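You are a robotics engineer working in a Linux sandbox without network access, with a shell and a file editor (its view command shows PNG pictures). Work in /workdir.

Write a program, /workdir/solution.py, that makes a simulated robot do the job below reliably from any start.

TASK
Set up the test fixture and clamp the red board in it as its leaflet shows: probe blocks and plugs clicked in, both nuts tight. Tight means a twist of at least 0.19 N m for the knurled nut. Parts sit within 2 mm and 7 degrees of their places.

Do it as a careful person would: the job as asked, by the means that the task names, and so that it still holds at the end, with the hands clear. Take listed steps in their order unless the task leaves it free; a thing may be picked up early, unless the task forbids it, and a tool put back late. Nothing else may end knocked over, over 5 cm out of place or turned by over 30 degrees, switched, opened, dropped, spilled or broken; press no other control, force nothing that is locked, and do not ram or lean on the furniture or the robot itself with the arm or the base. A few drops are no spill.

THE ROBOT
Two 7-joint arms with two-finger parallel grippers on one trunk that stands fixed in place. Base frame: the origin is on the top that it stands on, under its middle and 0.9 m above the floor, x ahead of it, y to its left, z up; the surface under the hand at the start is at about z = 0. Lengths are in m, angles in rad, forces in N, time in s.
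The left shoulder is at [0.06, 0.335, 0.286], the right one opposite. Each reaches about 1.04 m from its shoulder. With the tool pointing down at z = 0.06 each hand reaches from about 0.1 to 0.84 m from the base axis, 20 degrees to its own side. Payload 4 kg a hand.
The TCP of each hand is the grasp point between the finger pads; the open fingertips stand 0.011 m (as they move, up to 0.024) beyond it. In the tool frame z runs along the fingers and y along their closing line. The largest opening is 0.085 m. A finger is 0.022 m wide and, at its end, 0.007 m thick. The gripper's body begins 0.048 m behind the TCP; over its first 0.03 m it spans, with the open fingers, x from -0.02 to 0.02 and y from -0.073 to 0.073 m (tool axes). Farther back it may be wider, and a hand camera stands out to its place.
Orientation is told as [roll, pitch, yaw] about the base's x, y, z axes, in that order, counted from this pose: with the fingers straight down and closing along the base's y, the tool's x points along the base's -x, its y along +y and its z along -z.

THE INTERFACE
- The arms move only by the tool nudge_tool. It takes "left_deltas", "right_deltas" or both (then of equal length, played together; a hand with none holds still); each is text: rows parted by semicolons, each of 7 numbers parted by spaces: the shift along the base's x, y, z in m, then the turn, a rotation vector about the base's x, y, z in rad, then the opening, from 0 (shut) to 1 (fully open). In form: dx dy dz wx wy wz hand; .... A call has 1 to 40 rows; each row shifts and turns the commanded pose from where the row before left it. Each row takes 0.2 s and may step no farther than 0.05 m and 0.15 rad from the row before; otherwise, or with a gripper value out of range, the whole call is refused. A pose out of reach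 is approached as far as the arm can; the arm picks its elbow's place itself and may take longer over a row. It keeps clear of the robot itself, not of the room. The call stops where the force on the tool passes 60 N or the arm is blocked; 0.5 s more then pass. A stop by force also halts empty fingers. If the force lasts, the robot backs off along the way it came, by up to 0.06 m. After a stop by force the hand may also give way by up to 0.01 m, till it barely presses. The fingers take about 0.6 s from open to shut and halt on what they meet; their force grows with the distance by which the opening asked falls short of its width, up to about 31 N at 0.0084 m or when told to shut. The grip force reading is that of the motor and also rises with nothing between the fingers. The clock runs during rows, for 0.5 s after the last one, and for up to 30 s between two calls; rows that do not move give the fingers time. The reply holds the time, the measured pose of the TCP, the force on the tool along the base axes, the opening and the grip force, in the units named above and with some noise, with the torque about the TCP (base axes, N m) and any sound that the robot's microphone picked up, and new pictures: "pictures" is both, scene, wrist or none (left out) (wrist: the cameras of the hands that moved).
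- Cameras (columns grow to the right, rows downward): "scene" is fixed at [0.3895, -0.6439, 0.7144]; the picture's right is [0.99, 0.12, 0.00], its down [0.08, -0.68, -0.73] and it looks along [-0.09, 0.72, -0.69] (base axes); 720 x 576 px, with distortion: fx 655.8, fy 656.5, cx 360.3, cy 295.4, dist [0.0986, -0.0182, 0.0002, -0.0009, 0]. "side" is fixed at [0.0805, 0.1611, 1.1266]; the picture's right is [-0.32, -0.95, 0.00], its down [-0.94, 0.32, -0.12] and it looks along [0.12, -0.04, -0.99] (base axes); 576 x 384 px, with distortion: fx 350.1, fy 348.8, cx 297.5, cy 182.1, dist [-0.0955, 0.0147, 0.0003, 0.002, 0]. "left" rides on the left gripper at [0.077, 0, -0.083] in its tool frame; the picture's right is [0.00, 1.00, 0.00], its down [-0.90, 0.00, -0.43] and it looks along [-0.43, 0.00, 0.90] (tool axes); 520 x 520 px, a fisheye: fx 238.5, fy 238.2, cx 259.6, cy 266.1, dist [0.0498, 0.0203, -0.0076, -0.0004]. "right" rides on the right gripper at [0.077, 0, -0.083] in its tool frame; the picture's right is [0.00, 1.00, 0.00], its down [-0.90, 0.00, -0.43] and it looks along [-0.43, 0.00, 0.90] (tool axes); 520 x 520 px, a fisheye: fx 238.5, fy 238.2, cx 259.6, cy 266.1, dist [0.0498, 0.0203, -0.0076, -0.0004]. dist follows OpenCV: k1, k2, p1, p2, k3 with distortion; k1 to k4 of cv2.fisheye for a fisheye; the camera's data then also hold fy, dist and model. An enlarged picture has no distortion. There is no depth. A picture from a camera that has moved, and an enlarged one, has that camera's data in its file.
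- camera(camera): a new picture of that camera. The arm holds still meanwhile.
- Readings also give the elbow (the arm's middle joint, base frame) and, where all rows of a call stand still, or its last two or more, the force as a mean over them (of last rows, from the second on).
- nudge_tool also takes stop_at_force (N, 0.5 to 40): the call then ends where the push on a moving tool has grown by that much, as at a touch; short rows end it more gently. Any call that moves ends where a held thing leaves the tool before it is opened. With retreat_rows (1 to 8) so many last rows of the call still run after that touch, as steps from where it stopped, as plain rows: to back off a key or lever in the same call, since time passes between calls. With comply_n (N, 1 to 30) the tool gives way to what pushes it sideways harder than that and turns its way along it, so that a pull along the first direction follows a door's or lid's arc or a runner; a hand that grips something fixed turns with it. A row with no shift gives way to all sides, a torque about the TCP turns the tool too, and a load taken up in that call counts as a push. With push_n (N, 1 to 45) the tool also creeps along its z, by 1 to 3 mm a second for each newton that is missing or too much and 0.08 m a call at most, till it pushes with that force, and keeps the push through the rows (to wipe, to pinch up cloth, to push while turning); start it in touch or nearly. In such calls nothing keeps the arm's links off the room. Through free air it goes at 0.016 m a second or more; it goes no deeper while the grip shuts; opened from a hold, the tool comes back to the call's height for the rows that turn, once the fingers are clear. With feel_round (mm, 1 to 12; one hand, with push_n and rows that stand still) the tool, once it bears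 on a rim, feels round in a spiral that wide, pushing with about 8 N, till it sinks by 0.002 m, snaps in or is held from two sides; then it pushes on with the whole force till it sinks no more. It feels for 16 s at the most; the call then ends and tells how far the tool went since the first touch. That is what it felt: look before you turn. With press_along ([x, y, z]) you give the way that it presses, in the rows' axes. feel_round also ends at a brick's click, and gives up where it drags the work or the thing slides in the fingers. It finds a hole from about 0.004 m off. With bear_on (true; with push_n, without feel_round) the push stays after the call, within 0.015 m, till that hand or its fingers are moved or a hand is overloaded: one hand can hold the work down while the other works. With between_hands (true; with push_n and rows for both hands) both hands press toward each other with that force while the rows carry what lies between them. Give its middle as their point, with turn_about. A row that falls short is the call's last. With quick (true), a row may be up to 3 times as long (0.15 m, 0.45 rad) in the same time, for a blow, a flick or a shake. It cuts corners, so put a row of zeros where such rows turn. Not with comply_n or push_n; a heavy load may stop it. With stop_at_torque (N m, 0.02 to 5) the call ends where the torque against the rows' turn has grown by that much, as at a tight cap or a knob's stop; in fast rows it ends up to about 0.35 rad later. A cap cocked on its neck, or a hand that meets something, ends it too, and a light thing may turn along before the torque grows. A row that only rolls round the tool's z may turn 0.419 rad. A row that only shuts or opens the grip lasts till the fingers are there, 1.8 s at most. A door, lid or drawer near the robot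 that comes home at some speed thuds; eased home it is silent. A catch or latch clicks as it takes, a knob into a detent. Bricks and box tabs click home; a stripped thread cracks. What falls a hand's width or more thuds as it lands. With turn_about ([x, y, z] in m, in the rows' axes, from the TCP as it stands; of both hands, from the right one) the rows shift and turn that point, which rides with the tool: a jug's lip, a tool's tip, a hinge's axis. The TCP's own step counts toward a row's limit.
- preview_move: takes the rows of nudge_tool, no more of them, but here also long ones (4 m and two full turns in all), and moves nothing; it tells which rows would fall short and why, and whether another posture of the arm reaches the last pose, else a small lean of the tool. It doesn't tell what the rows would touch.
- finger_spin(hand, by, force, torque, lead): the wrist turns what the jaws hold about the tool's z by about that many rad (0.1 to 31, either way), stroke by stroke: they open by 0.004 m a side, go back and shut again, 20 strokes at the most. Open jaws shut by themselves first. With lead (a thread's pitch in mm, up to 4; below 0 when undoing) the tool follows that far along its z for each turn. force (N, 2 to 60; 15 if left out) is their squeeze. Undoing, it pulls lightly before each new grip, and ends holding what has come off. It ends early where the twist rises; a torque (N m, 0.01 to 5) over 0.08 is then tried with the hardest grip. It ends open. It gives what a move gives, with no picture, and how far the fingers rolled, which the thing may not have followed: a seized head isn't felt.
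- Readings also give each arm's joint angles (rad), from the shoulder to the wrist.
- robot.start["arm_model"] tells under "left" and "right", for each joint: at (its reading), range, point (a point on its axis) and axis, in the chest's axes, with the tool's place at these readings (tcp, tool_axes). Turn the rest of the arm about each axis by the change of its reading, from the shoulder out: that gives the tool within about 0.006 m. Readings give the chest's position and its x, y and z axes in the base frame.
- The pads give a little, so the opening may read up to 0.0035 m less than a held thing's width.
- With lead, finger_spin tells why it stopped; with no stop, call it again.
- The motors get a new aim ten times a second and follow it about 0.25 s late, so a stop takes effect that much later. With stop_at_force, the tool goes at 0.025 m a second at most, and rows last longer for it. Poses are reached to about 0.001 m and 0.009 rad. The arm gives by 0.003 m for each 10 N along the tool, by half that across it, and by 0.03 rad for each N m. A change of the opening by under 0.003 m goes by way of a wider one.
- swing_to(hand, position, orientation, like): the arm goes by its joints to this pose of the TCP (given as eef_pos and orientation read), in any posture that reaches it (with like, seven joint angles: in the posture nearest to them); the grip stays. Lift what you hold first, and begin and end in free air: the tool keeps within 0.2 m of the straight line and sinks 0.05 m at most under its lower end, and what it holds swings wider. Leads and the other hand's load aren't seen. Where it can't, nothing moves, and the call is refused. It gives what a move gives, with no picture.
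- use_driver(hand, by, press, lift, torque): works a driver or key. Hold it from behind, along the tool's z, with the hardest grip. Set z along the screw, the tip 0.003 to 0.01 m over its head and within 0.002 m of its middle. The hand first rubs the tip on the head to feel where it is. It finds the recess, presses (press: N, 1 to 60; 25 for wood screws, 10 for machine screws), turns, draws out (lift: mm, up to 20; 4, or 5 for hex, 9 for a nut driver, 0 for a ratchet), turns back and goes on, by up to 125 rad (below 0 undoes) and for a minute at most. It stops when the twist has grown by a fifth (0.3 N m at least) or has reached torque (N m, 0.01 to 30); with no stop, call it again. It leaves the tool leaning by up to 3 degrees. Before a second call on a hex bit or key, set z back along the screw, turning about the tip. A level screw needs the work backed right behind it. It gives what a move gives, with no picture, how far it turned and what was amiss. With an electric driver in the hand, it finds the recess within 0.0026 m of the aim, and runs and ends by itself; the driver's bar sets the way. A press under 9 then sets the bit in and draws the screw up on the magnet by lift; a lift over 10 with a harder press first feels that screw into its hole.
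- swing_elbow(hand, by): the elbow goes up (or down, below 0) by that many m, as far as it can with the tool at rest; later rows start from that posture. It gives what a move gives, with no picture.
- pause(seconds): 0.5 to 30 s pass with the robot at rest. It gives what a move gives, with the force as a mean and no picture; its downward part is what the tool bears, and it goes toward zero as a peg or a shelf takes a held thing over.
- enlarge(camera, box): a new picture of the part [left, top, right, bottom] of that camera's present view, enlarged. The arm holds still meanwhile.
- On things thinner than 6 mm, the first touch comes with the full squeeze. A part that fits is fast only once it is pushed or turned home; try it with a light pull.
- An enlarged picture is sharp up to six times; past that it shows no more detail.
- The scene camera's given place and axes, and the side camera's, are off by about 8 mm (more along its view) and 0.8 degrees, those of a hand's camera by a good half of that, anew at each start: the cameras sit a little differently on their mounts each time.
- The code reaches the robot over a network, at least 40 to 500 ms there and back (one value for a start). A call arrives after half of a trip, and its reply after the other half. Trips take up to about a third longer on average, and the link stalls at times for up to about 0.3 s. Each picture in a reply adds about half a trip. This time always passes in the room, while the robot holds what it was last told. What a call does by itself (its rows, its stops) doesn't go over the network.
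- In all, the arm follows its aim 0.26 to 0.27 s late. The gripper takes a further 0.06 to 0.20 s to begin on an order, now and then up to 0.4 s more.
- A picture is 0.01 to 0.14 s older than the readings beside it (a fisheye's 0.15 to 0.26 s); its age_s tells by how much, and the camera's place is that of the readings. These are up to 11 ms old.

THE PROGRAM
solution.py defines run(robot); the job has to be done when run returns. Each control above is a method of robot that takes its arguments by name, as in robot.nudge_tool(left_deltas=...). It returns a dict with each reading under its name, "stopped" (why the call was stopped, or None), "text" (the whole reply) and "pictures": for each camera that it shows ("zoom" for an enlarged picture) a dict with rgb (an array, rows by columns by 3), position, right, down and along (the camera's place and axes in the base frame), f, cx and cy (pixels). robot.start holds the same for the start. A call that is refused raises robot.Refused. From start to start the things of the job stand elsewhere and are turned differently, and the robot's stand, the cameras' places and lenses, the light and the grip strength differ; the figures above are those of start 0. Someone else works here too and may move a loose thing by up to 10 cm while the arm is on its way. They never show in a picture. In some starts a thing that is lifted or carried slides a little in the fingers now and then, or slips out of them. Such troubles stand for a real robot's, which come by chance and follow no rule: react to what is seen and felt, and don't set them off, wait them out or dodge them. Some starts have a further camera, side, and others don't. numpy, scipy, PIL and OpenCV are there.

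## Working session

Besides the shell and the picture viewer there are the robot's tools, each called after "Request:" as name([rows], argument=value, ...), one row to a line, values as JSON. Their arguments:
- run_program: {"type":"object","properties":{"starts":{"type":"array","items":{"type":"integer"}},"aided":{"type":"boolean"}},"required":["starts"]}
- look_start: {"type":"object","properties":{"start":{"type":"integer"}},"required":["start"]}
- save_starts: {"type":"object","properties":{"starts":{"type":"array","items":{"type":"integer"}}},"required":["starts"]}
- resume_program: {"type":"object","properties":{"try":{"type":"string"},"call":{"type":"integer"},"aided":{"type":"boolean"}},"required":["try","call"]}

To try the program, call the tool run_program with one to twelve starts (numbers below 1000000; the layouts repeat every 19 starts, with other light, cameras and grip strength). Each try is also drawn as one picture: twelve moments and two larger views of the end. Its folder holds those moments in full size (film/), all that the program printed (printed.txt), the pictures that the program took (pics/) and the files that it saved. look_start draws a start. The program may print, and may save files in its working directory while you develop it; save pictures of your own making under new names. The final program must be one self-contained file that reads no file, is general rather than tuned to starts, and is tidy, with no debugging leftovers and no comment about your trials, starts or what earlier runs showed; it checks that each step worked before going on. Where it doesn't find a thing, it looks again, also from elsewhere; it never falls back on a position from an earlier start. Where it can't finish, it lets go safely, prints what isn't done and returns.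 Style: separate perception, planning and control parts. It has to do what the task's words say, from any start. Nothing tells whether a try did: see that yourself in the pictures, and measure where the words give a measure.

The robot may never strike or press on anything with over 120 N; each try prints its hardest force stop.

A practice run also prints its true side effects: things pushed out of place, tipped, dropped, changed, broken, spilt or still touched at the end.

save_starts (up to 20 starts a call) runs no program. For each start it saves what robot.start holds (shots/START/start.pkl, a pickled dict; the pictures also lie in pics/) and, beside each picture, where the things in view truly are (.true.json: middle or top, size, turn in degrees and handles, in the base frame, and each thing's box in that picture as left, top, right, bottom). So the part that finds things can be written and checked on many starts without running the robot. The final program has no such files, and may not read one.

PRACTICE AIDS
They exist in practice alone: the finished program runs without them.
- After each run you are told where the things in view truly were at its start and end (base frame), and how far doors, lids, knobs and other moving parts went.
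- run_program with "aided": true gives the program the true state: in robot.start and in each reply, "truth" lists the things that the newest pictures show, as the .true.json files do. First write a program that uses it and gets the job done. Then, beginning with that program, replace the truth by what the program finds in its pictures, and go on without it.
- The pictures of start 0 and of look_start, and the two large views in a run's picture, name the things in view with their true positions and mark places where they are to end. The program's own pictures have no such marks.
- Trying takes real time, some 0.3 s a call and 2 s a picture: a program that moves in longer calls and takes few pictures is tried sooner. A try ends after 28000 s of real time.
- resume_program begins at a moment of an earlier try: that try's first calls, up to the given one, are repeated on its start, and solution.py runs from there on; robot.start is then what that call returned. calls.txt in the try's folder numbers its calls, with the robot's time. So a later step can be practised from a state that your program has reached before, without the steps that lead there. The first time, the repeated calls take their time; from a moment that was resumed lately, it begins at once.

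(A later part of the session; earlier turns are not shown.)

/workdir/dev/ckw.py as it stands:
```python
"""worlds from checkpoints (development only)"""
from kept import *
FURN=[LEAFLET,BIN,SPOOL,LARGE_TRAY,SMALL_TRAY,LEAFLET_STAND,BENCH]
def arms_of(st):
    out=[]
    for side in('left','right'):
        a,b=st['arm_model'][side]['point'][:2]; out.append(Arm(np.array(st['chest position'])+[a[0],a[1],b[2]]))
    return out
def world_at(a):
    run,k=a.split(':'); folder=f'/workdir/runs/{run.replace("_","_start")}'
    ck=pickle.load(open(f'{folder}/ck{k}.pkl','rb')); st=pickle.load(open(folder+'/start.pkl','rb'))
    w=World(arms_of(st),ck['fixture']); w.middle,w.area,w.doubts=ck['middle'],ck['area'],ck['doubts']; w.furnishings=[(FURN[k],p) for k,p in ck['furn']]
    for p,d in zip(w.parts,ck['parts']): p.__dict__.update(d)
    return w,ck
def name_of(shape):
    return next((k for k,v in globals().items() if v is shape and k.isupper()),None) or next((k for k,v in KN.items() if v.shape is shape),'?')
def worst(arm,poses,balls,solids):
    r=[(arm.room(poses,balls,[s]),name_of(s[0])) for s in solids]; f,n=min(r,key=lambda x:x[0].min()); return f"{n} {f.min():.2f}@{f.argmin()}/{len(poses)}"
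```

View /workdir/runs/039_start306/film.png

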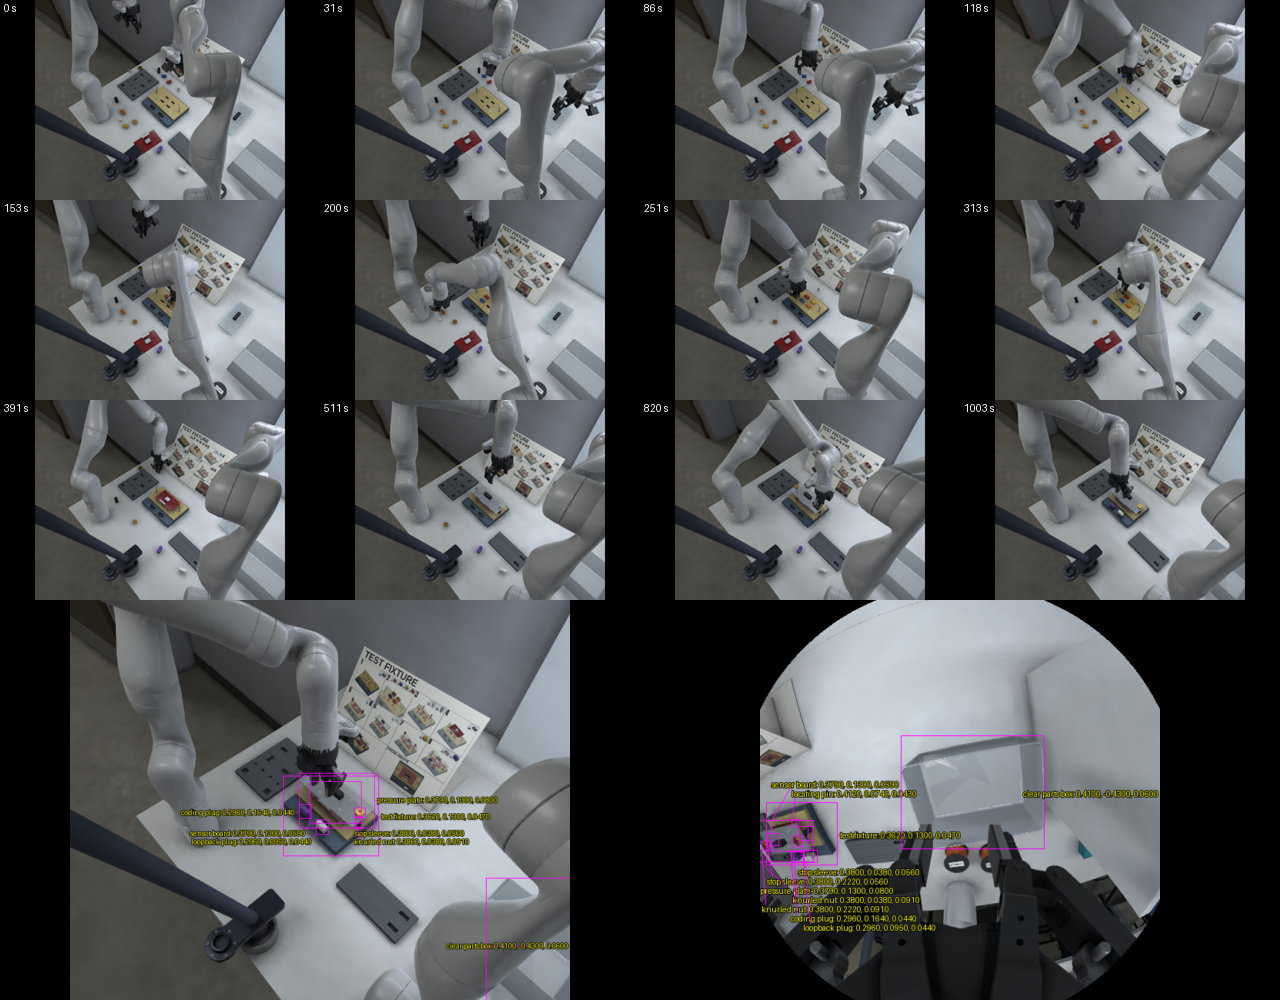

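```bash
cd /workdir && sed -n 1,300p src/e_plan.py
```

```text
# ======================================================================================================================
# Planning: the arm's reach, room for the hand, grips and routes
# ======================================================================================================================

UPPER_ARM, FOREARM, HAND = 0.4208, 0.3143, 0.3095
FULL_OPENING, HALF_PAD = 0.085, 0.011
PLAY_TO_TAKE, PLAY_TO_LEAVE = 9 * MM, 5 * MM
HOVER, STANDOFF, LOOKOUT = 0.05, 0.012, 0.3
ROW_SHIFT, ROW_TURN = 0.04, 0.13
# Costs of plans, in which a handy grip with ample room costs next to nothing.
QUARTER_TURN, NO_WAY = 3.7, 14
TOOL_DOWN = np.diag([1.0, -1.0, -1.0])
CAMERA = frame([0.077, 0, -0.083], turn(-0.4462 * Y) @ turn(Z * np.pi / 2))
# The parts of the bench, about the fixture's y, that are surveyed at first and that are searched for a lost part.
# The room beyond them is taken to be occupied.
WORK_AREA, SEARCH_AREA = np.array([[(-0.07, -0.48, 0), (0.66, 0.48, 0)], [(-0.15, -0.6, 0), (0.78, 0.6, 0)]])
BEYOND = Shape(boxes=[(700, 950 * a, 0, 400, 1000, 600) for a in SIDES] + [(1000, 0, 0, 400, 440, 2400)], pitch=5000)
MAST = Shape(rounds=[(0, 0, 0, 110, 72), (-30, 0, 0, 800, 45)], pitch=50)
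OWN_BASE, OTHER_BASE = (Shape(rounds=[(0, 0, 0, 220, 48), (0, 0, 220, top, 62)], pitch=50) for top in (340, 450))
LINKS = [Shape(rounds=[(0, 0, -50, length / MM + 50, 55)], pitch=50) for length in (UPPER_ARM, FOREARM, HAND)]
HAND_BULK = Shape(rounds=[(0, 0, -170, 25, 105)], pitch=50)
# The columns of the robot's trunk and arms, as (x, y, radius).
COLUMNS = np.array([(0, 0, 45), (65, 333, 53), (65, -333, 53)]) * MM


def fingertip(width):
    """How far the fingertips stand beyond the TCP at this opening."""
    return np.sqrt(0.0575 ** 2 - (width / 2 - 0.0055) ** 2) - 0.033


def fingers(width):
    """The pieces of the gripper that stand in its own camera's view, in the tool's frame."""
    half, tip = width / 2 / MM, fingertip(width) / MM
    return Shape(boxes=[(0, 0, -100, -48, 42, 150)]
                 + [(0, a * (half + 6.5), tip - 43, tip, 22.5, 13.5) for a in SIDES]
                 + [(0, a * (half + 20), -70, tip - 37, 40, 39) for a in SIDES], pitch=50)


OPEN_FINGERS = fingers(FULL_OPENING)


def hand_balls(width, held=None):
    """Balls that fill the hand and what it holds, in the tool's frame: rows of x, y, z, radius and the wanted margin."""
    half, tip = width / 2 / MM, fingertip(width) / MM
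    balls = [(0, 0, -68, 22, 12), (-38, 0, -97, 19, 15), (52, 0, -100, 19, 15), (83, 0, -97, 22, 15)]
    balls += [(0, 0, z, 40, 18) for z in (-125, -165, -205)] + [(0, 0, z, 53, 20) for z in (-260, -310)]
    for a in SIDES:
        balls += [(x, a * (half + 3.5), tip - back, 3.5, 1.5) for x in (-7.5, 0, 7.5) for back in (3.5, 10)]
        balls += [(x, a * (half + 6.5), tip - back, 6.5, 3) for x in (-5, 5) for back in (12, 20, 28, 36)]
        balls += [(x, a * (half + 18), tip - 50, 13, 5) for x in (-4, 4)]
        balls += [(0, a * (half / 2 + 35), -52, 18, 10), (0, a * 48, -77, 21, 12), (60, a * 26, -150, 23, 15)]
    balls = np.array(balls) * MM
    if held is None:
        return balls
    shape, in_hand = held
    points = apply(in_hand, shape.points[::max(1, len(shape.points) // 40)])
    return np.vstack([balls, np.c_[points, np.tile([0, 0.015], (len(points), 1))]])


def guard_balls(width):
    """The balls that the robot keeps out of its own columns, at this opening and shut: rows of x, y, z and radius."""
    pads = [(8 * a, b * (each / 2 / MM + 4.5), fingertip(each) / MM - 8.5, 10)
            for each in (width, 0) for a in SIDES for b in SIDES]
    return np.array(pads + [(0, 58, -45, 17), (0, -58, -45, 17), (0, 0, -88, 52)]) * MM


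def carried(poses, points):
    """The points of the tool's frame at each of the poses."""
    return points @ poses[:, :3, :3].transpose(0, 2, 1) + poses[:, None, :3, 3]


def room(solids, centres, radii, margins):
    """The least clearance of each set of balls from the solids, as a share of the wanted margin."""
    clearance = np.full(centres.shape[:-1], np.inf)
    for shape, pose in solids:
        near = np.linalg.norm(centres - apply(pose, shape.middle), axis=-1) < shape.reach + radii + 3 * margins
        if near.any():
            distance = shape.distance(apply(inverse(pose), centres[near])) - np.broadcast_to(radii, near.shape)[near]
            clearance[near] = np.minimum(clearance[near], distance)
    return (clearance / margins).min(-1)


class Arm:
    """An arm with its elbow up.  Its state is its wrist's pan, radius and height, and the tool's lean (two) and spin."""

    # The hard and the comfortable range of the upper arm's lift, the elbow's bend and the wrist's twist, bend and roll.
    LIMITS = np.array([(0.04, 0.25, 1.6, 2.0), (0.22, 0.55, 2.3, 2.48), (-2.0, -1.3, 1.3, 2.0), (0.12, 0.4, 1.75, 1.98),
                       (-2.9, -2.5, 2.5, 2.9)]).T

    def __init__(self, shoulder):
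        self.shoulder, self.outward = shoulder, np.sign(shoulder[1])

    def joints(self, poses):
        """The pan, and the five angles that LIMITS lists, for each of the poses."""
        wrist = poses[:, :3, 3] - HAND * poses[:, :3, 2] - self.shoulder
        pan = heading(wrist)
        bend = np.arccos(np.clip(((wrist ** 2).sum(1) - UPPER_ARM ** 2 - FOREARM ** 2) / (2 * UPPER_ARM * FOREARM), -1, 1))
        lift = (np.arctan2(np.hypot(wrist[:, 0], wrist[:, 1]), wrist[:, 2])
                - np.arctan2(FOREARM * np.sin(bend), UPPER_ARM + FOREARM * np.cos(bend)))
        tool = Rotation.from_euler("ZY", np.c_[pan, lift + bend]).inv().as_matrix() @ poses[:, :3, :3]
        return pan, np.c_[lift, bend, heading(tool[:, :, 2]), np.arccos(np.clip(tool[:, 2, 2], -1, 1)),
                          np.arctan2(-tool[:, 2, 1], tool[:, 2, 0])]

    def strain(self, poses, width):
        """How far the joints leave their comfortable range, or the arm nears the robot's body: 1 is the limit."""
        pan, angles = self.joints(poses)
        lowest, low, high, highest = self.LIMITS
        guard = guard_balls(width)
        gaps = length_of(carried(poses, guard[:, :3])[..., None, :2] - COLUMNS[:, :2]) - COLUMNS[:, 2] - guard[:, 3:]
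        return np.c_[(low - angles) / (low - lowest), (angles - high) / (highest - high),
                     (-self.outward * pan - 1.4) / 0.3, 1.25 - 100 * gaps.min((1, 2))].clip(0).max(1)

    def elbows(self, poses):
        pan, angles = self.joints(poses)
        lift = angles[:, 0]
        return self.shoulder + UPPER_ARM * np.c_[np.sin(lift) * np.cos(pan), np.sin(lift) * np.sin(pan), np.cos(lift)]

    def solids(self, pose, elbow=None):
        """This arm as an obstacle to the other one."""
        elbow = self.elbows(pose[None])[0] if elbow is None else elbow
        points = [self.shoulder, elbow, apply(pose, -HAND * Z), pose[:3, 3]]
        return [(HAND_BULK, pose)] + [(link, frame(a, turn_onto(Z, unit(b - a))))
                                      for link, a, b in zip(LINKS, points, points[1:])]

    def room(self, poses, balls, solids):
        elbows, wrists = self.elbows(poses)[:, None], carried(poses, -HAND * Z[None])
        shares = np.array([0.25, 0.5, 0.75])[:, None]
        links = np.hstack([elbows + shares * 0.7 * (self.shoulder - elbows), elbows, elbows + shares * (wrists - elbows)])
        sizes = np.vstack([balls[:, 3:], np.tile([0.055, 0.05], (links.shape[1], 1))])
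        return room(solids, np.hstack([carried(poses, balls[:, :3]), links]), *sizes.T)

    def cost(self, poses, width, solids):
        """The cost of standing at each pose with this opening: infinite where the arm cannot or the hand has no room."""
        strain = self.strain(poses, width)
        cost = np.where(strain < 1, strain ** 2, np.inf)
        if (strain < 1).any():
            free = self.room(poses[strain < 1], hand_balls(width), solids)
            cost[strain < 1] += np.where(free > 0.15, 2 * (1 - free).clip(0) ** 2, np.inf)
        return cost

    def state(self, pose):
        wrist = apply(pose, -HAND * Z) - self.shoulder
        rotation = turn(-heading(wrist) * Z) @ pose[:3, :3]
        lean, (_, _, twist, _, roll) = turn_onto(-Z, rotation[:, 2]), self.joints(pose[None])[1][0]
        spin = np.unwrap([-twist - roll, heading(lean.T @ rotation[:, 0])])[1]
        return np.r_[heading(wrist), np.hypot(*wrist[:2]), wrist[2], turn_vector(lean)[:2], spin]

    def poses(self, states):
        pan, radius, height, lean_x, lean_y, spin = states.T
        poses = np.tile(np.eye(4), (len(states), 1, 1))
        poses[:, :3, :3] = (Rotation.from_rotvec(np.outer(pan, Z)) * Rotation.from_rotvec(np.c_[lean_x, lean_y, 0 * pan])
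                            * Rotation.from_rotvec(np.outer(spin, Z))).as_matrix() @ TOOL_DOWN
        poses[:, :3, 3] = self.shoulder + np.c_[radius * np.cos(pan), radius * np.sin(pan), height] + HAND * poses[:, :3, 2]
        return poses

    def aloft(self, pans, radii, spins):
        """Poses with the tool pointing down, high enough to clear all that stands on the bench.  Pans count outward."""
        return self.poses(np.array([(self.outward * pan, radius, LOOKOUT + HAND - self.shoulder[2], 0, 0, spin)
                                    for pan, radius, spin in itertools.product(pans, radii, spins)]))

    def lookouts(self, solids):
        """The poses aloft that have ample room, within the widest range through which the arm can swing freely."""
        poses = self.aloft(np.arange(-1.34, 1.6, 0.22), (0.41, 0.48), (-2.2, -1.5, -0.7, 0.7, 1.5, 2.2))
        free = (self.room(poses, hand_balls(FULL_OPENING), solids) > 1.5).reshape(-1, 12)
        ranges = np.cumsum(free.sum(1) < 3)
        return poses[(free & (ranges == np.bincount(ranges).argmax())[:, None]).ravel()]

    def parks(self, solids):
        """The poses in which the arm can wait, from inside to as far out as the solids let it swing."""
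        poses = self.aloft(np.arange(-1.2, 1.6, 0.1), [0.41], (-1.6, 0, 1.6))
        free = (self.room(poses, hand_balls(FULL_OPENING), solids) > 1).reshape(-1, 3)
        free[0] = True
        return poses[(free & np.minimum.accumulate(free.any(1))[:, None]).ravel()]

    def path(self, stops):
        """Poses one row apart through the states.  The upper arm leans no less on the way than at its ends."""
        stops = np.array(stops)
        states = np.vstack([np.linspace(a, b, 25) for a, b in zip(stops, stops[1:])])
        lift = min(self.LIMITS[1, 0], *self.joints(self.poses(stops[[0, -1]]))[1][:, 0])
        farthest = max(0.715, *np.hypot(*stops[[0, -1], 1:3].T))
        rise = states[:, 2] - UPPER_ARM * np.cos(lift)
        states[:, 1] = np.clip(states[:, 1], UPPER_ARM * np.sin(lift) + np.sqrt((FOREARM ** 2 - rise ** 2).clip(0)),
                               np.sqrt(farthest ** 2 - states[:, 2] ** 2))
        poses = self.poses(states)
        shifts = np.linalg.norm(np.diff(poses[:, :3, 3], axis=0), axis=1)
        turns = Rotation.from_matrix(poses[1:, :3, :3] @ poses[:-1, :3, :3].transpose(0, 2, 1)).magnitude()
        rows = np.r_[0, np.cumsum(np.maximum(shifts / ROW_SHIFT, turns / ROW_TURN) + 1e-9)]
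        marks = np.linspace(0, rows[-1], int(rows[-1]) + 2)[1:]
        return self.poses(np.array([np.interp(marks, rows, column) for column in states.T]).T)

    def ascent(self, pose, rise, righting):
        """States that lead straight up from the pose, and take back that share of the tool's lean on the way."""
        lean = righting * turn_vector(turn_onto(pose[:3, 2], -Z))
        return [self.state(frame(pose[:3, 3] + share * rise * Z, turn(share ** 2 * lean) @ pose[:3, :3]))
                for share in np.linspace(0, 1, 4 if righting else 2)]

    def routes(self, start, goal, rises, swerve, righting):
        """Ways up, across and down, at several heights.  They rise by the given amounts at least."""
        for height, inward in itertools.product((0, 0.1, 0.135, 0.17, 0.21, 0.27, 0.32), (False, True)):
            up, down = (self.ascent(pose, max(rise, height - pose[2, 3]), righting)
                        for pose, rise in zip((start, goal), rises))
            ends = np.array([up[-1], down[-1]])
            ends[:, 1] = 0.42 if inward else ends[:, 1]
            yield self.path([*up, ends[0], ends.mean(0) + swerve * np.eye(6)[0], ends[1], *down[::-1]])

    def route(self, start, goal, width, solids, held=None):
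        """The cheapest way from the start to the goal, or None.  Close to them it may be as tight as it is there.

        If need be, the tool is righted for the crossing, and the crossing bends inward or to one side.
        """
        best, least, limit = None, np.inf, 0.1 + max(1, self.strain(start[None], width)[0])
        balls = hand_balls(width, held)
        balls[:, 4] = balls[:, 4].clip(0.025)
        tight = np.array([self.room(np.array([end, shifted(end, 0.015 * Z)]), balls, solids).min() for end in (start, goal)])
        for swerve, righting in itertools.product((0, -0.3, 0.3), (0, 1, 0.5)):
            for poses in self.routes(start, goal, 0.025 * np.clip(1 - tight, 0, 1), swerve, righting):
                strain = self.strain(poses, width)
                cost = 0.03 * len(poses) + (strain ** 2).mean()
                if strain.max() < limit and cost < least:
                    checks = np.vstack([poses, (poses + np.vstack([start[None], poses[:-1]])) / 2])
                    away = length_of(checks[:, None, :2, 3] - [start[:2, 3], goal[:2, 3]])
                    needed = np.minimum((tight + 10 * away).min(1), np.clip(tight.min(), 0.05, 0.3)) - 0.05
                    free = self.room(checks, balls, solids)
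                    cost += 3 * ((1 - free).clip(0) ** 2).sum()
                    if (free >= needed).all() and cost < least:
                        best, least = poses, cost
            if best is not None:
                break
        return best


def equals(kind, pose):
    """The poses in which a part of this kind lies as it does in the given one."""
    return np.array([pose @ frame(rotation=turn(Z * 2 * np.pi * k / kind.yaws)) for k in range(kind.yaws)])


def restings(kind, rotation, spot):
    """The poses, a twelfth of a turn apart, in which a part with this tilt rests on a spot of the bench."""
    return np.array([kind.shape.resting(turn(Z * k * np.pi / 6) @ rotation, *spot) for k in range(12)])


@dataclass
class Grip:
    """The tool's pose in the part's frame, the width between the pads, the opening before, and how poor the grip is.

    short is how far above its seat the part has to be let go, because the fingers reach so far down on it.
    """
    tool: np.ndarray
    width: float
    opening: float
    cost: float
    short: float


def faces(kind, up, endwise, askew):
    """The ways to close on a part: the closing line, the thickness, points of the face that the pads meet, and a cost.

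    endwise adds the ends of a lying part, and askew the ways across its corners and close to one end.
    """
    foot, top, length, width = np.array(kind.hold) * MM
    if kind.round:
        ways = [(turn(Z * (heading(up) + k * np.pi / 12)) @ X, width, 0, 0) for k in range(24)]
    else:
        ways = [(a * Y, width, min(length, 16 * MM), 0) for a in SIDES]
        ways += [(a * X, length, min(width, 16 * MM), 0.3) for a in SIDES if kind is not PLATE or abs(up[1]) > 0.2]
    for closing, thickness, span, cost in ways:
        yield closing, thickness, np.array([u * np.cross(Z, closing) + z * Z for z in np.linspace(foot, top, 9)
                                            for u in np.linspace(-span / 2, span / 2, 7)]), cost
    if endwise:
        for a in SIDES:
            yield a * Z, np.ptp(kind.shape.hull[:, 2]), kind.shape.middle + grid(3 * MM, 1.5 * MM), 0.5
    if askew and not kind.large:
        for k in range(24):
            closing = turn(up * k * np.pi / 12) @ turn_onto(Z, up) @ X
            spread = (kind.shape.hull - kind.core) @ closing
            middle = kind.core + closing * (spread.min() + spread.max()) / 2
            yield closing, np.ptp(spread), middle + grid(3 * MM, 1.5 * MM, np.cross(up, closing), up), 1.5
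        for a, b in itertools.product(SIDES, () if kind.round else SIDES):
            yield a * Y, width, kind.core + b * (length / 2 - 5 * MM) * X + grid(3 * MM, 1.5 * MM, X, Z), 1


def pad_place(face, across, back, floors, offsets):
    """Where the fingertips cover most of the face and stay above the floors, which are (up, level) pairs.

    Returns the middle of the fingertips' edge and the share of the face that the pads cover.
    """
    tips = face.mean(0) + np.outer(offsets, across)
    depths = [(tips @ up - HALF_PAD * abs(across @ up) - level) / (back @ up) for up, level in floors]
    tips -= np.outer(np.min(depths, axis=0), back)
    away = face - tips[:, None]
    shares = (np.clip((HALF_PAD - np.abs(away @ across)) / (3 * MM), 0, 1) * np.clip(away @ back / (3 * MM), 0, 1)).mean(1)
    best = np.argmax(shares - 4 * np.abs(offsets))
    return tips[best], shares[best]


def grips(kind, pose, goal, seating, cramped):
    """The grips by which a part can be taken from its pose and be seated, or else be laid down, as in the goal.
```

```bash
cd /workdir && sed -n 300,600p src/e_plan.py; cat dev/t52.py
```

```text
    For a cramped place there are also grips with less play, off the middle, shallow enough to clear a rim, and askew.
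    """
    ups = pose[2, :3], goal[2, :3]
    short = 4 * MM if seating and kind in (PIN, POST) and ups[0][2] < 0.7 else 0
    floors = [(up, (kind.shape.hull @ up).min() + 1.2 * MM) for up in ups]
    if seating or ups[0][2] > 0.7:
        floors.append((Z, kind.floor * MM - short))
    centred = seating and kind is NUT
    manners = [(floors, np.zeros(1) if centred else np.arange(-5, 6) * 2 * MM)]
    if cramped:
        manners += [(floors, np.array([offset * MM])) for offset in (-6, -3, 0, 3, 6) if not centred]
        shallow = max((TRAY + 1.5) * MM - pose[2, 3], kind.core @ ups[0] - 2 * MM)
        manners += [(floors + [(ups[0], shallow)], manners[0][1])]
    endwise = kind.round and max(abs(up[2]) for up in ups) < 0.3
    for closing, thickness, face, cost in faces(kind, ups[0], endwise, cramped and not seating):
        if abs(closing @ ups[0]) > (0.45 if abs(ups[0][2]) > 0.8 else 0.2) or abs(closing @ ups[1]) > 0.2:
            continue
        for lean in [0] if centred else np.radians(np.arange(-63, 64, 9)):
            back = turn(closing * lean) @ unit(ups[1] - (ups[1] @ closing) * closing)
            across, leans = np.cross(back, closing), np.arccos(np.clip([back @ up for up in ups], -1, 1))
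            for manner in manners if leans.max() < 1.12 else []:
                tip, share = pad_place(face, across, back, *manner)
                tool = frame(tip + fingertip(thickness) * back, np.array([across, closing, -back]).T)
                flaws = cost + 0.6 * leans[0] ** 2 + 1.2 * leans[1] ** 2 + 2 * (1 - share) ** 2
                if share > 0.2:
                    yield Grip(tool, thickness, thickness + PLAY_TO_TAKE, flaws, short)
                if share > 0.2 and cramped:
                    yield Grip(tool, thickness, thickness + PLAY_TO_LEAVE, flaws + 0.4, short)


@dataclass
class Transfer:
    """How an arm takes a part from where it lies to a goal, which is its seat or else a place on the bench."""
    arm: Arm
    seating: bool
    grip: Grip
    pick: np.ndarray
    goal: np.ndarray
    cost: float


def stop_cost(arm, poses, width, rise, solids):
    """The cost of coming down from the height rise to each of the poses, with the fingers opened to this width."""
    above = poses.copy()
    above[:, 2, 3] += rise
    strain = arm.strain(above, width)
    return arm.cost(poses, width, solids) + np.where(strain < 1, 0.5 * strain ** 2, np.inf)


def plan_transfer(arm, choices, kind, pose, goals, solids, seating, failed):
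    """The cheapest transfer of a part, by one of the grips, to one of the goals, which differ by their yaw; or None.

    It costs more to hold the tool as in one of the failed (arm, pose) pairs.
    """
    def setbacks(poses):
        traces = [dot(poses[:, :3, :3], before[:3, :3]).sum(1) for other, before in failed if other is arm]
        return sum(trace > 1 + 2 * np.cos(0.4) for trace in traces)

    picks = np.array([pose @ grip.tool for grip in choices])
    costs = np.array([grip.cost for grip in choices]) + setbacks(picks)
    for opening in {grip.opening for grip in choices}:
        same = np.array([grip.opening == opening for grip in choices])
        costs[same] += stop_cost(arm, picks[same], opening, HOVER, solids)
    best, rise = None, max(0.025, kind.entry * MM + STANDOFF)
    for k in np.argsort(costs):
        if costs[k] >= (best.cost if best else np.inf):
            break
        grip = choices[k]
        places = goals @ shifted(grip.tool, grip.short * Z)
        totals = costs[k] + stop_cost(arm, places, grip.width + PLAY_TO_LEAVE, rise, solids) + 0.5 * setbacks(places)
        totals += 0.03 * np.abs(arm.joints(places)[1][:, 4] - arm.joints(picks[[k]])[1][0, 4])
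        if totals.min() < (best.cost if best else np.inf):
            best = Transfer(arm, seating, grip, picks[k], goals[totals.argmin()], totals.min())
    return best


def viewpoints(arm, target, distance, solids):
    """Tool poses whose camera looks straight at the target from this distance, and their costs."""
    leans = [0 * Z] + [size * turn(Z * k * np.pi / 4) @ X for size in (0.3, 0.6, 0.85) for k in range(8)]
    poses, costs = [], []
    for lean, k in itertools.product(leans, range(12)):
        rotation = turn(lean) @ turn(Z * k * np.pi / 6) @ TOOL_DOWN
        sight = rotation @ CAMERA[:3, 2]
        if sight[2] < -0.6:
            poses.append(frame(target - distance * sight - rotation @ CAMERA[:3, 3], rotation))
            costs.append(0.5 * lean @ lean)
    poses = np.array(poses)
    return poses, costs + arm.cost(poses, FULL_OPENING, solids)


def sight(pose, places, solids):
    """How well, from 0 to 1, the camera of a hand at this pose sees each of the places."""
    camera = pose @ CAMERA
    eye = camera[:3, 3]
    distances = np.linalg.norm(places - eye, axis=1)
    seen = (places - eye) @ camera[:3, 2] > 0.56 * distances
    for shape, place in [*solids, (OPEN_FINGERS, pose)]:
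        back = inverse(place)
        seen &= ~shape.hides(apply(back, places), apply(back, eye), margin=0.01)
    return seen * np.clip((0.64 - distances) / 0.15, 0, 1)


def choose_lookouts(poses, places, solids, times, used):
    """The indices of a few poses that together see each place so many times, from other sides than the used eyes."""
    sights = np.array([sight(pose, places, solids) for pose in poses])
    eyes = (poses @ CAMERA)[:, :3, 3]
    wanted, chosen = np.minimum(times, sights.sum(0)), []
    while len(chosen) < 8:
        fresh = np.ones(len(poses))
        for eye in used:
            fresh *= 1 - 0.5 * np.exp(-(np.linalg.norm(eyes - eye, axis=1) / 0.06) ** 2)
        for k in chosen:
            fresh *= 1 - np.exp(-(np.linalg.norm(eyes - eyes[k], axis=1) / 0.1) ** 2)
        gains = fresh * (np.minimum(sights, wanted) * (1 + wanted)).mean(1)
        if gains.max() < 0.1:
            break
        chosen.append(gains.argmax())
        wanted = (wanted - sights[chosen[-1]]).clip(0)
    return chosen


class World:
    """What is known of the bench, and the plans that follow from it."""

    def __init__(self, arms, fixture):
        self.arms, self.fixture, self.middle = arms, fixture, frame(fixture[1, 3] * Y)
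        self.area = apply(self.middle, WORK_AREA)
        self.parts = leaflet_steps()
        self.furnishings = [(BENCH, frame(0.22 * Z))]
        self.doubts, self.open_catches = [], 0
        self.parks = {arm: arm.parks([(BEYOND, self.middle)]) for arm in arms}

    def seat(self, part):
        return self.fixture @ part.home

    def known_parts(self, but=None):
        """The parts as (shape, pose) pairs."""
        return [(part.kind.shape, self.seat(part) if part.seated else part.pose)
                for part in self.parts if part is not but and part.pose is not None]

    def cover(self, but=None):
        """What may hide a part.  The furnishings are sunk a little, so as not to hide a thin thing that lies on them."""
        return [(shape, shifted(pose, -2 * MM * Z)) for shape, pose in self.furnishings] + self.known_parts(but)

    def things(self, but=None):
        return [(FIXTURE, self.fixture)] + self.known_parts(but)

    def body(self, arm=None):
        return [(MAST, np.eye(4))] + [(OWN_BASE if each is arm else OTHER_BASE, frame(each.shoulder * [1, 1, 0]))
                                      for each in self.arms]

    def solids(self, arm, but=None):
        """All that an arm has to keep clear of.  The other arm is taken to have made way as far as it can."""
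        other = self.arms[arm is self.arms[0]]
        return ([(BENCH, np.eye(4)), (BEYOND, self.middle)] + self.body(arm) + other.solids(self.parks[other][-1])
                + self.furnishings + self.things(but))

    def misfit(self, part):
        return part.misfit(inverse(self.fixture) @ part.pose)

    def in_place(self, part):
        """Whether a part stands in its seat, be it pushed home or not."""
        beside, above, angle = self.misfit(part)
        upright = angle < (0.25 if part.kind.round else 0.1)
        return part.seated or upright and beside < 5 * MM and above < 0.7 * part.kind.entry * MM

    def check_catches(self, heard, last):
        """If fewer catches were heard to hold than should, has a part near the last one pushed home again.

        Those that cannot be made good, as a probe block under the board, are counted as open.
        """
        caught = [part for part in self.parts if part.kind.clicks and part.seated]
        covered = any(part.kind is BOARD and part.seated for part in self.parts)
        suspects = [part for part in caught if part.rechecks < 2 and not (covered and part.kind is BLOCK)]
        if suspects and heard + self.open_catches < len(caught):
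            part = min(suspects, key=lambda part: part.rechecks + gap(part.home, last.home)[0])
            part.pose, part.fast, part.seated = self.seat(part), False, False
            part.rechecks += 1
        else:
            self.open_catches = len(caught) - heard
            for part in caught:
                part.rechecks = 0

    def lost(self):
        return [part for part in self.parts if part.pose is None]

    def lose(self, part):
        part.pose, part.vague, part.fast, part.seated = None, False, False, False

    def doubt(self, part):
        """Gives up a part's pose, and will trust a sighting at that place less."""
        self.doubts.append(apply(part.pose, part.kind.core))
        part.place = self.doubts[-1] if part.place is None else part.place
        self.lose(part)

    def rivals(self, part):
        """Of each other sort that looks like this part, the loose one that is most likely to lie where it seems to."""
        others = [other for other in self.parts if other.sort in PALE and other.sort != part.sort and not other.seated]
        others.sort(key=lambda other: 0 if other.pose is None else -gap(other.pose, part.pose)[0])
        return {other.sort: other for other in others if part.sort in PALE}.values()

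    def note(self, sightings):
        """Gives each lost part the best sighting of its sort."""
        for sighting in sightings:
            part = next((part for part in self.lost() if part.sort == sighting.sort), None)
            if part and distance_from(self.things(), apply(sighting.pose, part.kind.core)) > 1 * MM:
                part.pose = sighting.pose

    def transfer(self, part, pose, goals, seating, but, busy=None):
        """The cheapest transfer by either arm, or None.  It costs a little to change from the busy arm to the other."""
        for cramped in (False, True):
            choices = list(grips(part.kind, pose, goals[0], seating, cramped))
            plans = [plan_transfer(arm, choices, part.kind, pose, goals, self.solids(arm, but), seating, part.failed_grips)
                     for arm in self.arms if choices]
            best = min(filter(None, plans), key=lambda plan: plan.cost + 0.25 * (plan.arm is not busy), default=None)
            if best and best.cost < 1:
                break
        return best

    def spots(self, part):
        """A few free places on the bench, well apart and near the fixture, on which to lay a part down."""
        places = Chart((0.16, -0.34), (0.54, 0.3), 0.02).points(0.008).reshape(-1, 3) + self.middle[:3, 3]
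        space = distance_from(self.body() + self.furnishings + self.things(part), places) - part.kind.shape.reach
        merits = np.minimum(space, 0.06) - 0.1 * length_of(places - self.fixture[:3, 3]) - (space < 0)
        for _ in range(7):
            best = places[merits.argmax()]
            yield best[:2]
            merits[length_of(places - best) < 0.09] -= 1

    def set_downs(self, arm, part, hand, held, width):
        """The best few goals on the bench for a part that is held so by a hand at this pose, and keeps its tilt."""
        goals = np.vstack([restings(part.kind, (hand @ held)[:3, :3], spot) for spot in self.spots(part)])
        costs = stop_cost(arm, goals @ inverse(held), width + PLAY_TO_LEAVE, 0.03, self.solids(arm))
        costs += [0.1 * gap(goal, hand @ held)[1] for goal in goals]
        return goals[np.argsort(costs)[:min(4, np.isfinite(costs).sum())]]

    def remainder(self, part, pose):
        """The cost of seating a part from a pose on the bench, for which it may first have to be turned up."""
        kind, quarters = part.kind, round(tilt(pose) / (np.pi / 2))
        plan = self.transfer(part, pose, equals(kind, self.seat(part)), True, part) if quarters < 2 else None
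        if plan or not quarters:
            return plan.cost if plan else NO_WAY
        goals = restings(kind, ON_SIDE[0] if quarters > 1 else np.eye(3), apply(pose, kind.shape.middle)[:2])
        plan = self.transfer(part, pose, goals, False, part)
        return plan.cost + 1.5 + QUARTER_TURN * (quarters - 1) if plan else NO_WAY

    def detour(self, part, busy):
        """The cost of going by way of the bench, and the first transfer for that.

        The part is stood upright there if it can be.  Otherwise it is laid on its side, or just moved to a freer place.
        """
        kind, quarters, plans = part.kind, tilt(part.pose) / (np.pi / 2), [(np.inf, None)]
        on_side = turn_onto(unit(part.pose[2, :3] * [kind.round, 1, 0] + 1e-6 * Y), Z)
        for rest in [np.eye(3)] * int(quarters < 1.5) + [on_side] * int(quarters > 0.5) + [part.pose[:3, :3]]:
            sectors = 1 if kind.round and rest[2, 2] > 0.9 else 4
            for goals in (some for spot in self.spots(part) for some in np.split(restings(kind, rest, spot), sectors)):
                first = self.transfer(part, part.pose, goals, False, part, busy)
                if first and first.cost < plans[0][0]:
                    plans.append((first.cost + self.remainder(part, first.goal), first))
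                    plans.sort(key=lambda plan: plan[0])
                if plans[0][0] < max(1.2, QUARTER_TURN * quarters):
                    break
            if plans[0][0] < NO_WAY:
                break
        return plans[0]

    def plan(self, part, busy):
        """The next transfer of a part, or None.

        A vague part is first laid on the bench.  Of two like parts, each gets the seat that suits it better.
        """
        def direct(target, source):
            return self.transfer(target, source.pose, equals(target.kind, self.seat(target)), True, source, busy)

        def cost(plan):
            return plan.cost if plan else 10

        best = direct(part, part)
        if best and self.in_place(part):
            return best
        if part.vague:
            return self.detour(part, busy)[1] or best
        for twin in self.parts:
            if twin is not part and twin.sort == part.sort and twin.pose is not None and not self.in_place(twin):
                swapped = direct(part, twin)
                if cost(swapped) + cost(direct(twin, part)) < cost(best) + cost(direct(twin, twin)) - 0.3:
                    best, part.pose, twin.pose, part.place, twin.place = swapped, twin.pose, part.pose, twin.place, part.place
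        if cost(best) > 3:
            total, detour = self.detour(part, busy)
            if total + 1 < (best.cost if best else np.inf):
                return detour
        return best
"""is there a plan for each part after it was moved by 6 to 10 cm"""
from dry import *
import t23,sys,dry
from multiprocessing import Pool
def one(a):
    s,seed=a; w,poses=t23.world(s); job=DryJob(w,poses); rng=np.random.default_rng([s,seed]); out=[]; t0=time.time()
    for p in w.parts:
        if p.pose is None: p.pose=w.seat(p); p.seated=True; continue
        for _ in range(200):
            xy=apply(p.pose,p.kind.shape.middle)+turn(rng.uniform(0,6.28)*Z)@X*rng.uniform(.06,.1); pose=p.kind.shape.resting(levelled(p.pose)[:3,:3] if tilt(p.pose)<1 else p.pose[:3,:3],*xy[:2])
            S=w.body()+w.furnishings+w.things(p); pts=apply(pose,np.vstack([p.kind.shape.hull,p.kind.shape.points])); d,n=min((distance_from([x],pts).min(),name_of(x[0])) for x in S)
            if d>0.005: p.pose=pose; break
        at=f"{KNAME[p.kind]}{mm(p.pose[:2,3]).astype(int)} {n} {d*1000:.0f}"; pose0=p.pose; state=[(q.pose,q.seated) for q in w.parts]; L=do_part(job,p,5)
        if not p.seated: pickle.dump(state,open(f'/tmp/fail_{s}_{seed}_{w.parts.index(p)}.pkl','wb'))
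        if not p.seated or any(x[0] not in 'LR' for x in L): out.append(f"  {at} {'' if p.seated else 'FAIL '}"+' '.join(x.replace('there is no ','no ').replace(' for the','')[:60] for x in L[:7]))
        p.pose=w.seat(p); p.seated=True
    out and print(f"{s}/{seed} {time.time()-t0:.0f}s",*out,sep='\n',flush=True)
if __name__=='__main__':
    with Pool(int(sys.argv[2])) as P: P.map(one,[(int(s),int(k)) for k in sys.argv[1].split(',') for s in sys.argv[3:] or range(19)],1)
```

```bash
cd /workdir && sed -n 380,469p runs/039_start303/calls.txt | awk '{printf "%s:%s:%s ", $1,$2,substr($4,1,3)}'; echo; sed -n 295,350p runs/039_start306/calls.txt | awk '{printf "%s:%s:%s ", $1,$2,substr($4,1,3)}'; echo; ls runs/039_start303/pics/*.png | tail -42 | xargs -n1 basename | tr '\n' ' '; echo;  ls runs/039_start306/pics/*.png | tail -50 | xargs -n1 basename | tr '\n' ' '; cat dev/dry.py
```

```text
380:1041.4:nud 381:1048.1:nud 382:1048.3:enl 383:1048.8:enl 384:1050.7:nud 385:1052.1:nud 386:1053.9:nud 387:1057.3:nud 388:1058.7:nud 389:1060.3:nud 390:1060.7:enl 391:1064.8:nud 392:1065.1:enl 393:1066.9:nud 394:1067.2:enl 395:1074.0:nud 396:1076.2:nud 397:1077.9:nud 398:1079.8:nud 399:1081.6:nud 400:1083.9:nud 401:1085.9:nud 402:1087.7:nud 403:1092.0:nud 404:1092.3:cam 405:1092.7:enl 406:1093.2:enl 407:1096.0:nud 408:1096.3:cam 409:1096.7:enl 410:1097.1:enl 411:1106.2:nud 412:1107.6:nud 413:1107.8:cam 414:1108.3:enl 415:1108.7:enl 416:1109.2:enl 417:1109.6:enl 418:1112.0:nud 419:1112.3:cam 420:1112.7:enl 421:1115.9:nud 422:1116.2:cam 423:1116.7:enl 424:1117.1:enl 425:1122.4:nud 426:1122.7:enl 427:1124.9:nud 428:1125.2:enl 429:1127.2:nud 430:1129.4:nud 431:1130.6:nud 432:1132.4:nud 433:1134.2:nud 434:1136.5:nud 435:1136.8:enl 436:1137.3:enl 437:1138.8:nud 438:1140.3:nud 439:1142.1:nud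 440:1147.9:nud 441:1149.4:nud 442:1151.2:nud 443:1151.5:enl 444:1154.4:nud 445:1158.5:nud 446:1158.8:enl 447:1160.6:nud 448:1160.9:enl 449:1162.8:nud 450:1165.0:nud 451:1166.5:nud 452:1167.7:nud 453:1173.4:nud 454:1173.7:enl 455:1174.1:enl 456:1175.9:nud 457:1177.3:nud 458:1178.7:nud 459:1180.5:nud 460:1187.0:nud 461:1188.4:nud 462:1190.0:nud 463:1190.3:enl 464:1192.2:nud 465:1192.5:enl 466:1193.9:nud 467:1195.5:nud 468:1195.8:enl 469:1198.2:nud 
295:453.8:enl 296:456.8:nud 297:456.8:enl 298:458.3:nud 299:458.4:enl 300:460.0:nud 301:462.0:nud 302:462.9:nud 303:468.2:nud 304:468.3:enl 305:468.4:enl 306:470.1:nud 307:471.7:nud 308:475.9:nud 309:477.1:nud 310:478.5:nud 311:478.5:enl 312:482.7:nud 313:482.7:enl 314:484.2:nud 315:484.3:enl 316:488.4:nud 317:490.2:swi 318:492.4:nud 319:492.5:cam 320:492.6:enl 321:492.8:enl 322:492.9:enl 323:493.0:enl 324:495.6:nud 325:495.7:cam 326:495.8:enl 327:499.4:nud 328:503.2:nud 329:503.2:cam 330:503.4:enl 331:503.5:enl 332:510.8:nud 333:510.8:cam 334:510.9:enl 335:511.0:enl 336:515.5:nud 337:519.6:nud 338:519.7:enl 339:522.2:nud 340:522.2:enl 341:524.6:nud 342:526.6:nud 343:527.8:nud 344:528.8:nud 345:531.5:nud 346:531.6:enl 347:531.7:enl 348:533.2:nud 349:534.8:nud 350:536.4:nud 
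390_zoom.png 392_zoom.png 394_zoom.png 396_zoom.png 402_zoom.png 403_zoom.png 416_zoom.png 420_zoom.png 422_zoom.png 429_zoom.png 430_zoom.png 437_zoom.png 439_zoom.png 441_zoom.png 452_left.png 453_zoom.png 454_zoom.png 456_left.png 457_zoom.png 458_zoom.png 461_left.png 462_zoom.png 463_zoom.png 464_zoom.png 465_zoom.png 467_left.png 468_zoom.png 470_left.png 471_zoom.png 472_zoom.png 474_zoom.png 476_zoom.png 483_zoom.png 484_zoom.png 492_zoom.png 495_zoom.png 497_zoom.png 503_zoom.png 504_zoom.png 512_zoom.png 514_zoom.png 517_zoom.png 
308_zoom.png 311_zoom.png 313_zoom.png 319_zoom.png 320_zoom.png 326_zoom.png 328_zoom.png 330_zoom.png 333_zoom.png 335_zoom.png 340_zoom.png 341_zoom.png 347_zoom.png 350_zoom.png 352_zoom.png 356_right.png 357_zoom.png 358_zoom.png 359_zoom.png 360_zoom.png 362_left.png 363_zoom.png 366_left.png 367_zoom.png 368_zoom.png 371_left.png 372_zoom.png 373_zoom.png 376_zoom.png 378_zoom.png 384_zoom.png 385_zoom.png 399_zoom.png 402_zoom.png 404_zoom.png 410_zoom.png 411_zoom.png 424_zoom.png 426_zoom.png 429_zoom.png 434_zoom.png 435_zoom.png 442_zoom.png 445_zoom.png 447_zoom.png 454_zoom.png 455_zoom.png 463_zoom.png 465_zoom.png 467_zoom.png """a dry job: the real planning and sequencing on an ideal robot (development only)"""
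from ckw import *
import time
LOG=[]
class DryHand(Hand):
    def __init__(s,side,arm,pose):
        s.side,s.arm,s.pose=side,arm,pose; s.elbow=arm.elbows(pose[None])[0]; s.opening=s.width=FULL_OPENING; s.held=None; s.gripped=0; s.clicks=s.catches=0; s.report=''; s.rows=0
    def play(s,poses,still=0,**o):
        if len(poses):
            P=np.array(poses); st=s.arm.strain(P,s.width); s.rows+=len(P)
            if st.max()>=1: LOG.append(f"STRAIN {s.side} {st.max():.2f}@{st.argmax()}/{len(P)} {np.round(s.arm.joints(P[[st.argmax()]])[1][0],2)}")
            s.pose=P[-1]; s.elbow=s.arm.elbows(P[-1:])[0]
        if s.opening: s.width=s.opening
        return True
    def look(s,*a): return s.pose
    def holds(s,w): return w>0
    def raise_elbow(s): pass
    def tighten(s,level): return True
    def press(s,force,feel=None): s.pose=shifted(s.pose,-0.008*Z)
class DryJob(Job):
    def __init__(s,world,poses,busy=1):
        s.world=world; s.hands=[DryHand(n,a,p) for n,a,p in zip(('left','right'),world.arms,poses)]; s.busy=s.hands[busy]; s.eyes=[]
    def measure(s,part,views): part.vague=False
    def sits(s,part,views): return part.fast
    def take(s,hand,part,grip,seating): super().take(hand,part,grip,seating); hand.width=grip.width
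    def aim(s,hand,part,goal): return s.world.fixture@goal@inverse(hand.held[1])
    def drive(s,hand,part,level,feel): hand.pose=frame([*hand.pose[:2,3],level],hand.pose[:3,:3]); hand.clicks=1; return True
    def search(s,part): raise Trouble('LOST')
_ti=Trouble.__init__
def _t(self,*a): _ti(self,*a); LOG.append(a[0])
Trouble.__init__=_t
_plan=World.plan
def _p(w,part,busy):
    r=_plan(w,part,busy); LOG.append('none' if r is None else f"{'LR'[w.arms.index(r.arm)]}{'' if r.seating else '>'}{r.cost:.1f}/{np.degrees(np.arccos(-r.pick[2,2])):.0f}/{np.degrees(np.arccos(-(r.goal@r.grip.tool)[2,2])):.0f}"); return r
World.plan=_p
def do_part(job,part,goes=6):
    LOG.clear()
    for _ in range(goes):
        part.goes+=1
        try: job.fit(part)
        except Trouble: job.recover(part)
        if part.seated or part.pose is None: break
    return list(LOG)
def job_at(a):
    w,ck=world_at(a); return DryJob(w,[h['pose'] for h in ck['hands']],ck['busy'])
if __name__=='__main__':
    import sys
    for a in sys.argv[1:]:
        job=job_at(a); part=next(p for p in job.world.parts if not p.seated); t0=time.time()
        _mw=Job.make_way
        def mw(s,busy,way,margin):
            r=_mw(s,busy,way,margin)
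            if r<0.01:
                idle=s.other(busy); b=hand_balls(busy.width,busy.held); b[:,4]=0.05
                LOG.append(f"way {r:.3f} idle {np.round(idle.arm.state(idle.pose),2)} {[round(float(0.05*busy.arm.room(way,b,[x]).min()),3) for x in idle.solids()]}")
            return r
        DryJob.make_way=mw
        print(a,part.name,*do_part(job,part,3),part.seated,f'{time.time()-t0:.0f}s',sep='\n  ')
```

```bash
cd /workdir && python3 -c "
import cv2,numpy as np
A=[f'runs/039_start303/pics/{n}.png' for n in ('439_zoom','441_zoom','452_left','474_zoom','476_zoom')]+[f'runs/039_start306/pics/{n}.png' for n in ('350_zoom','352_zoom','356_right','376_zoom','378_zoom')]
I=[cv2.resize(cv2.imread(a),(256,256)) for a in A]
cv2.imwrite('/tmp/m.png',np.vstack([np.hstack(I[:5]),np.hstack(I[5:])]))
"
```

```text
(no output)
```

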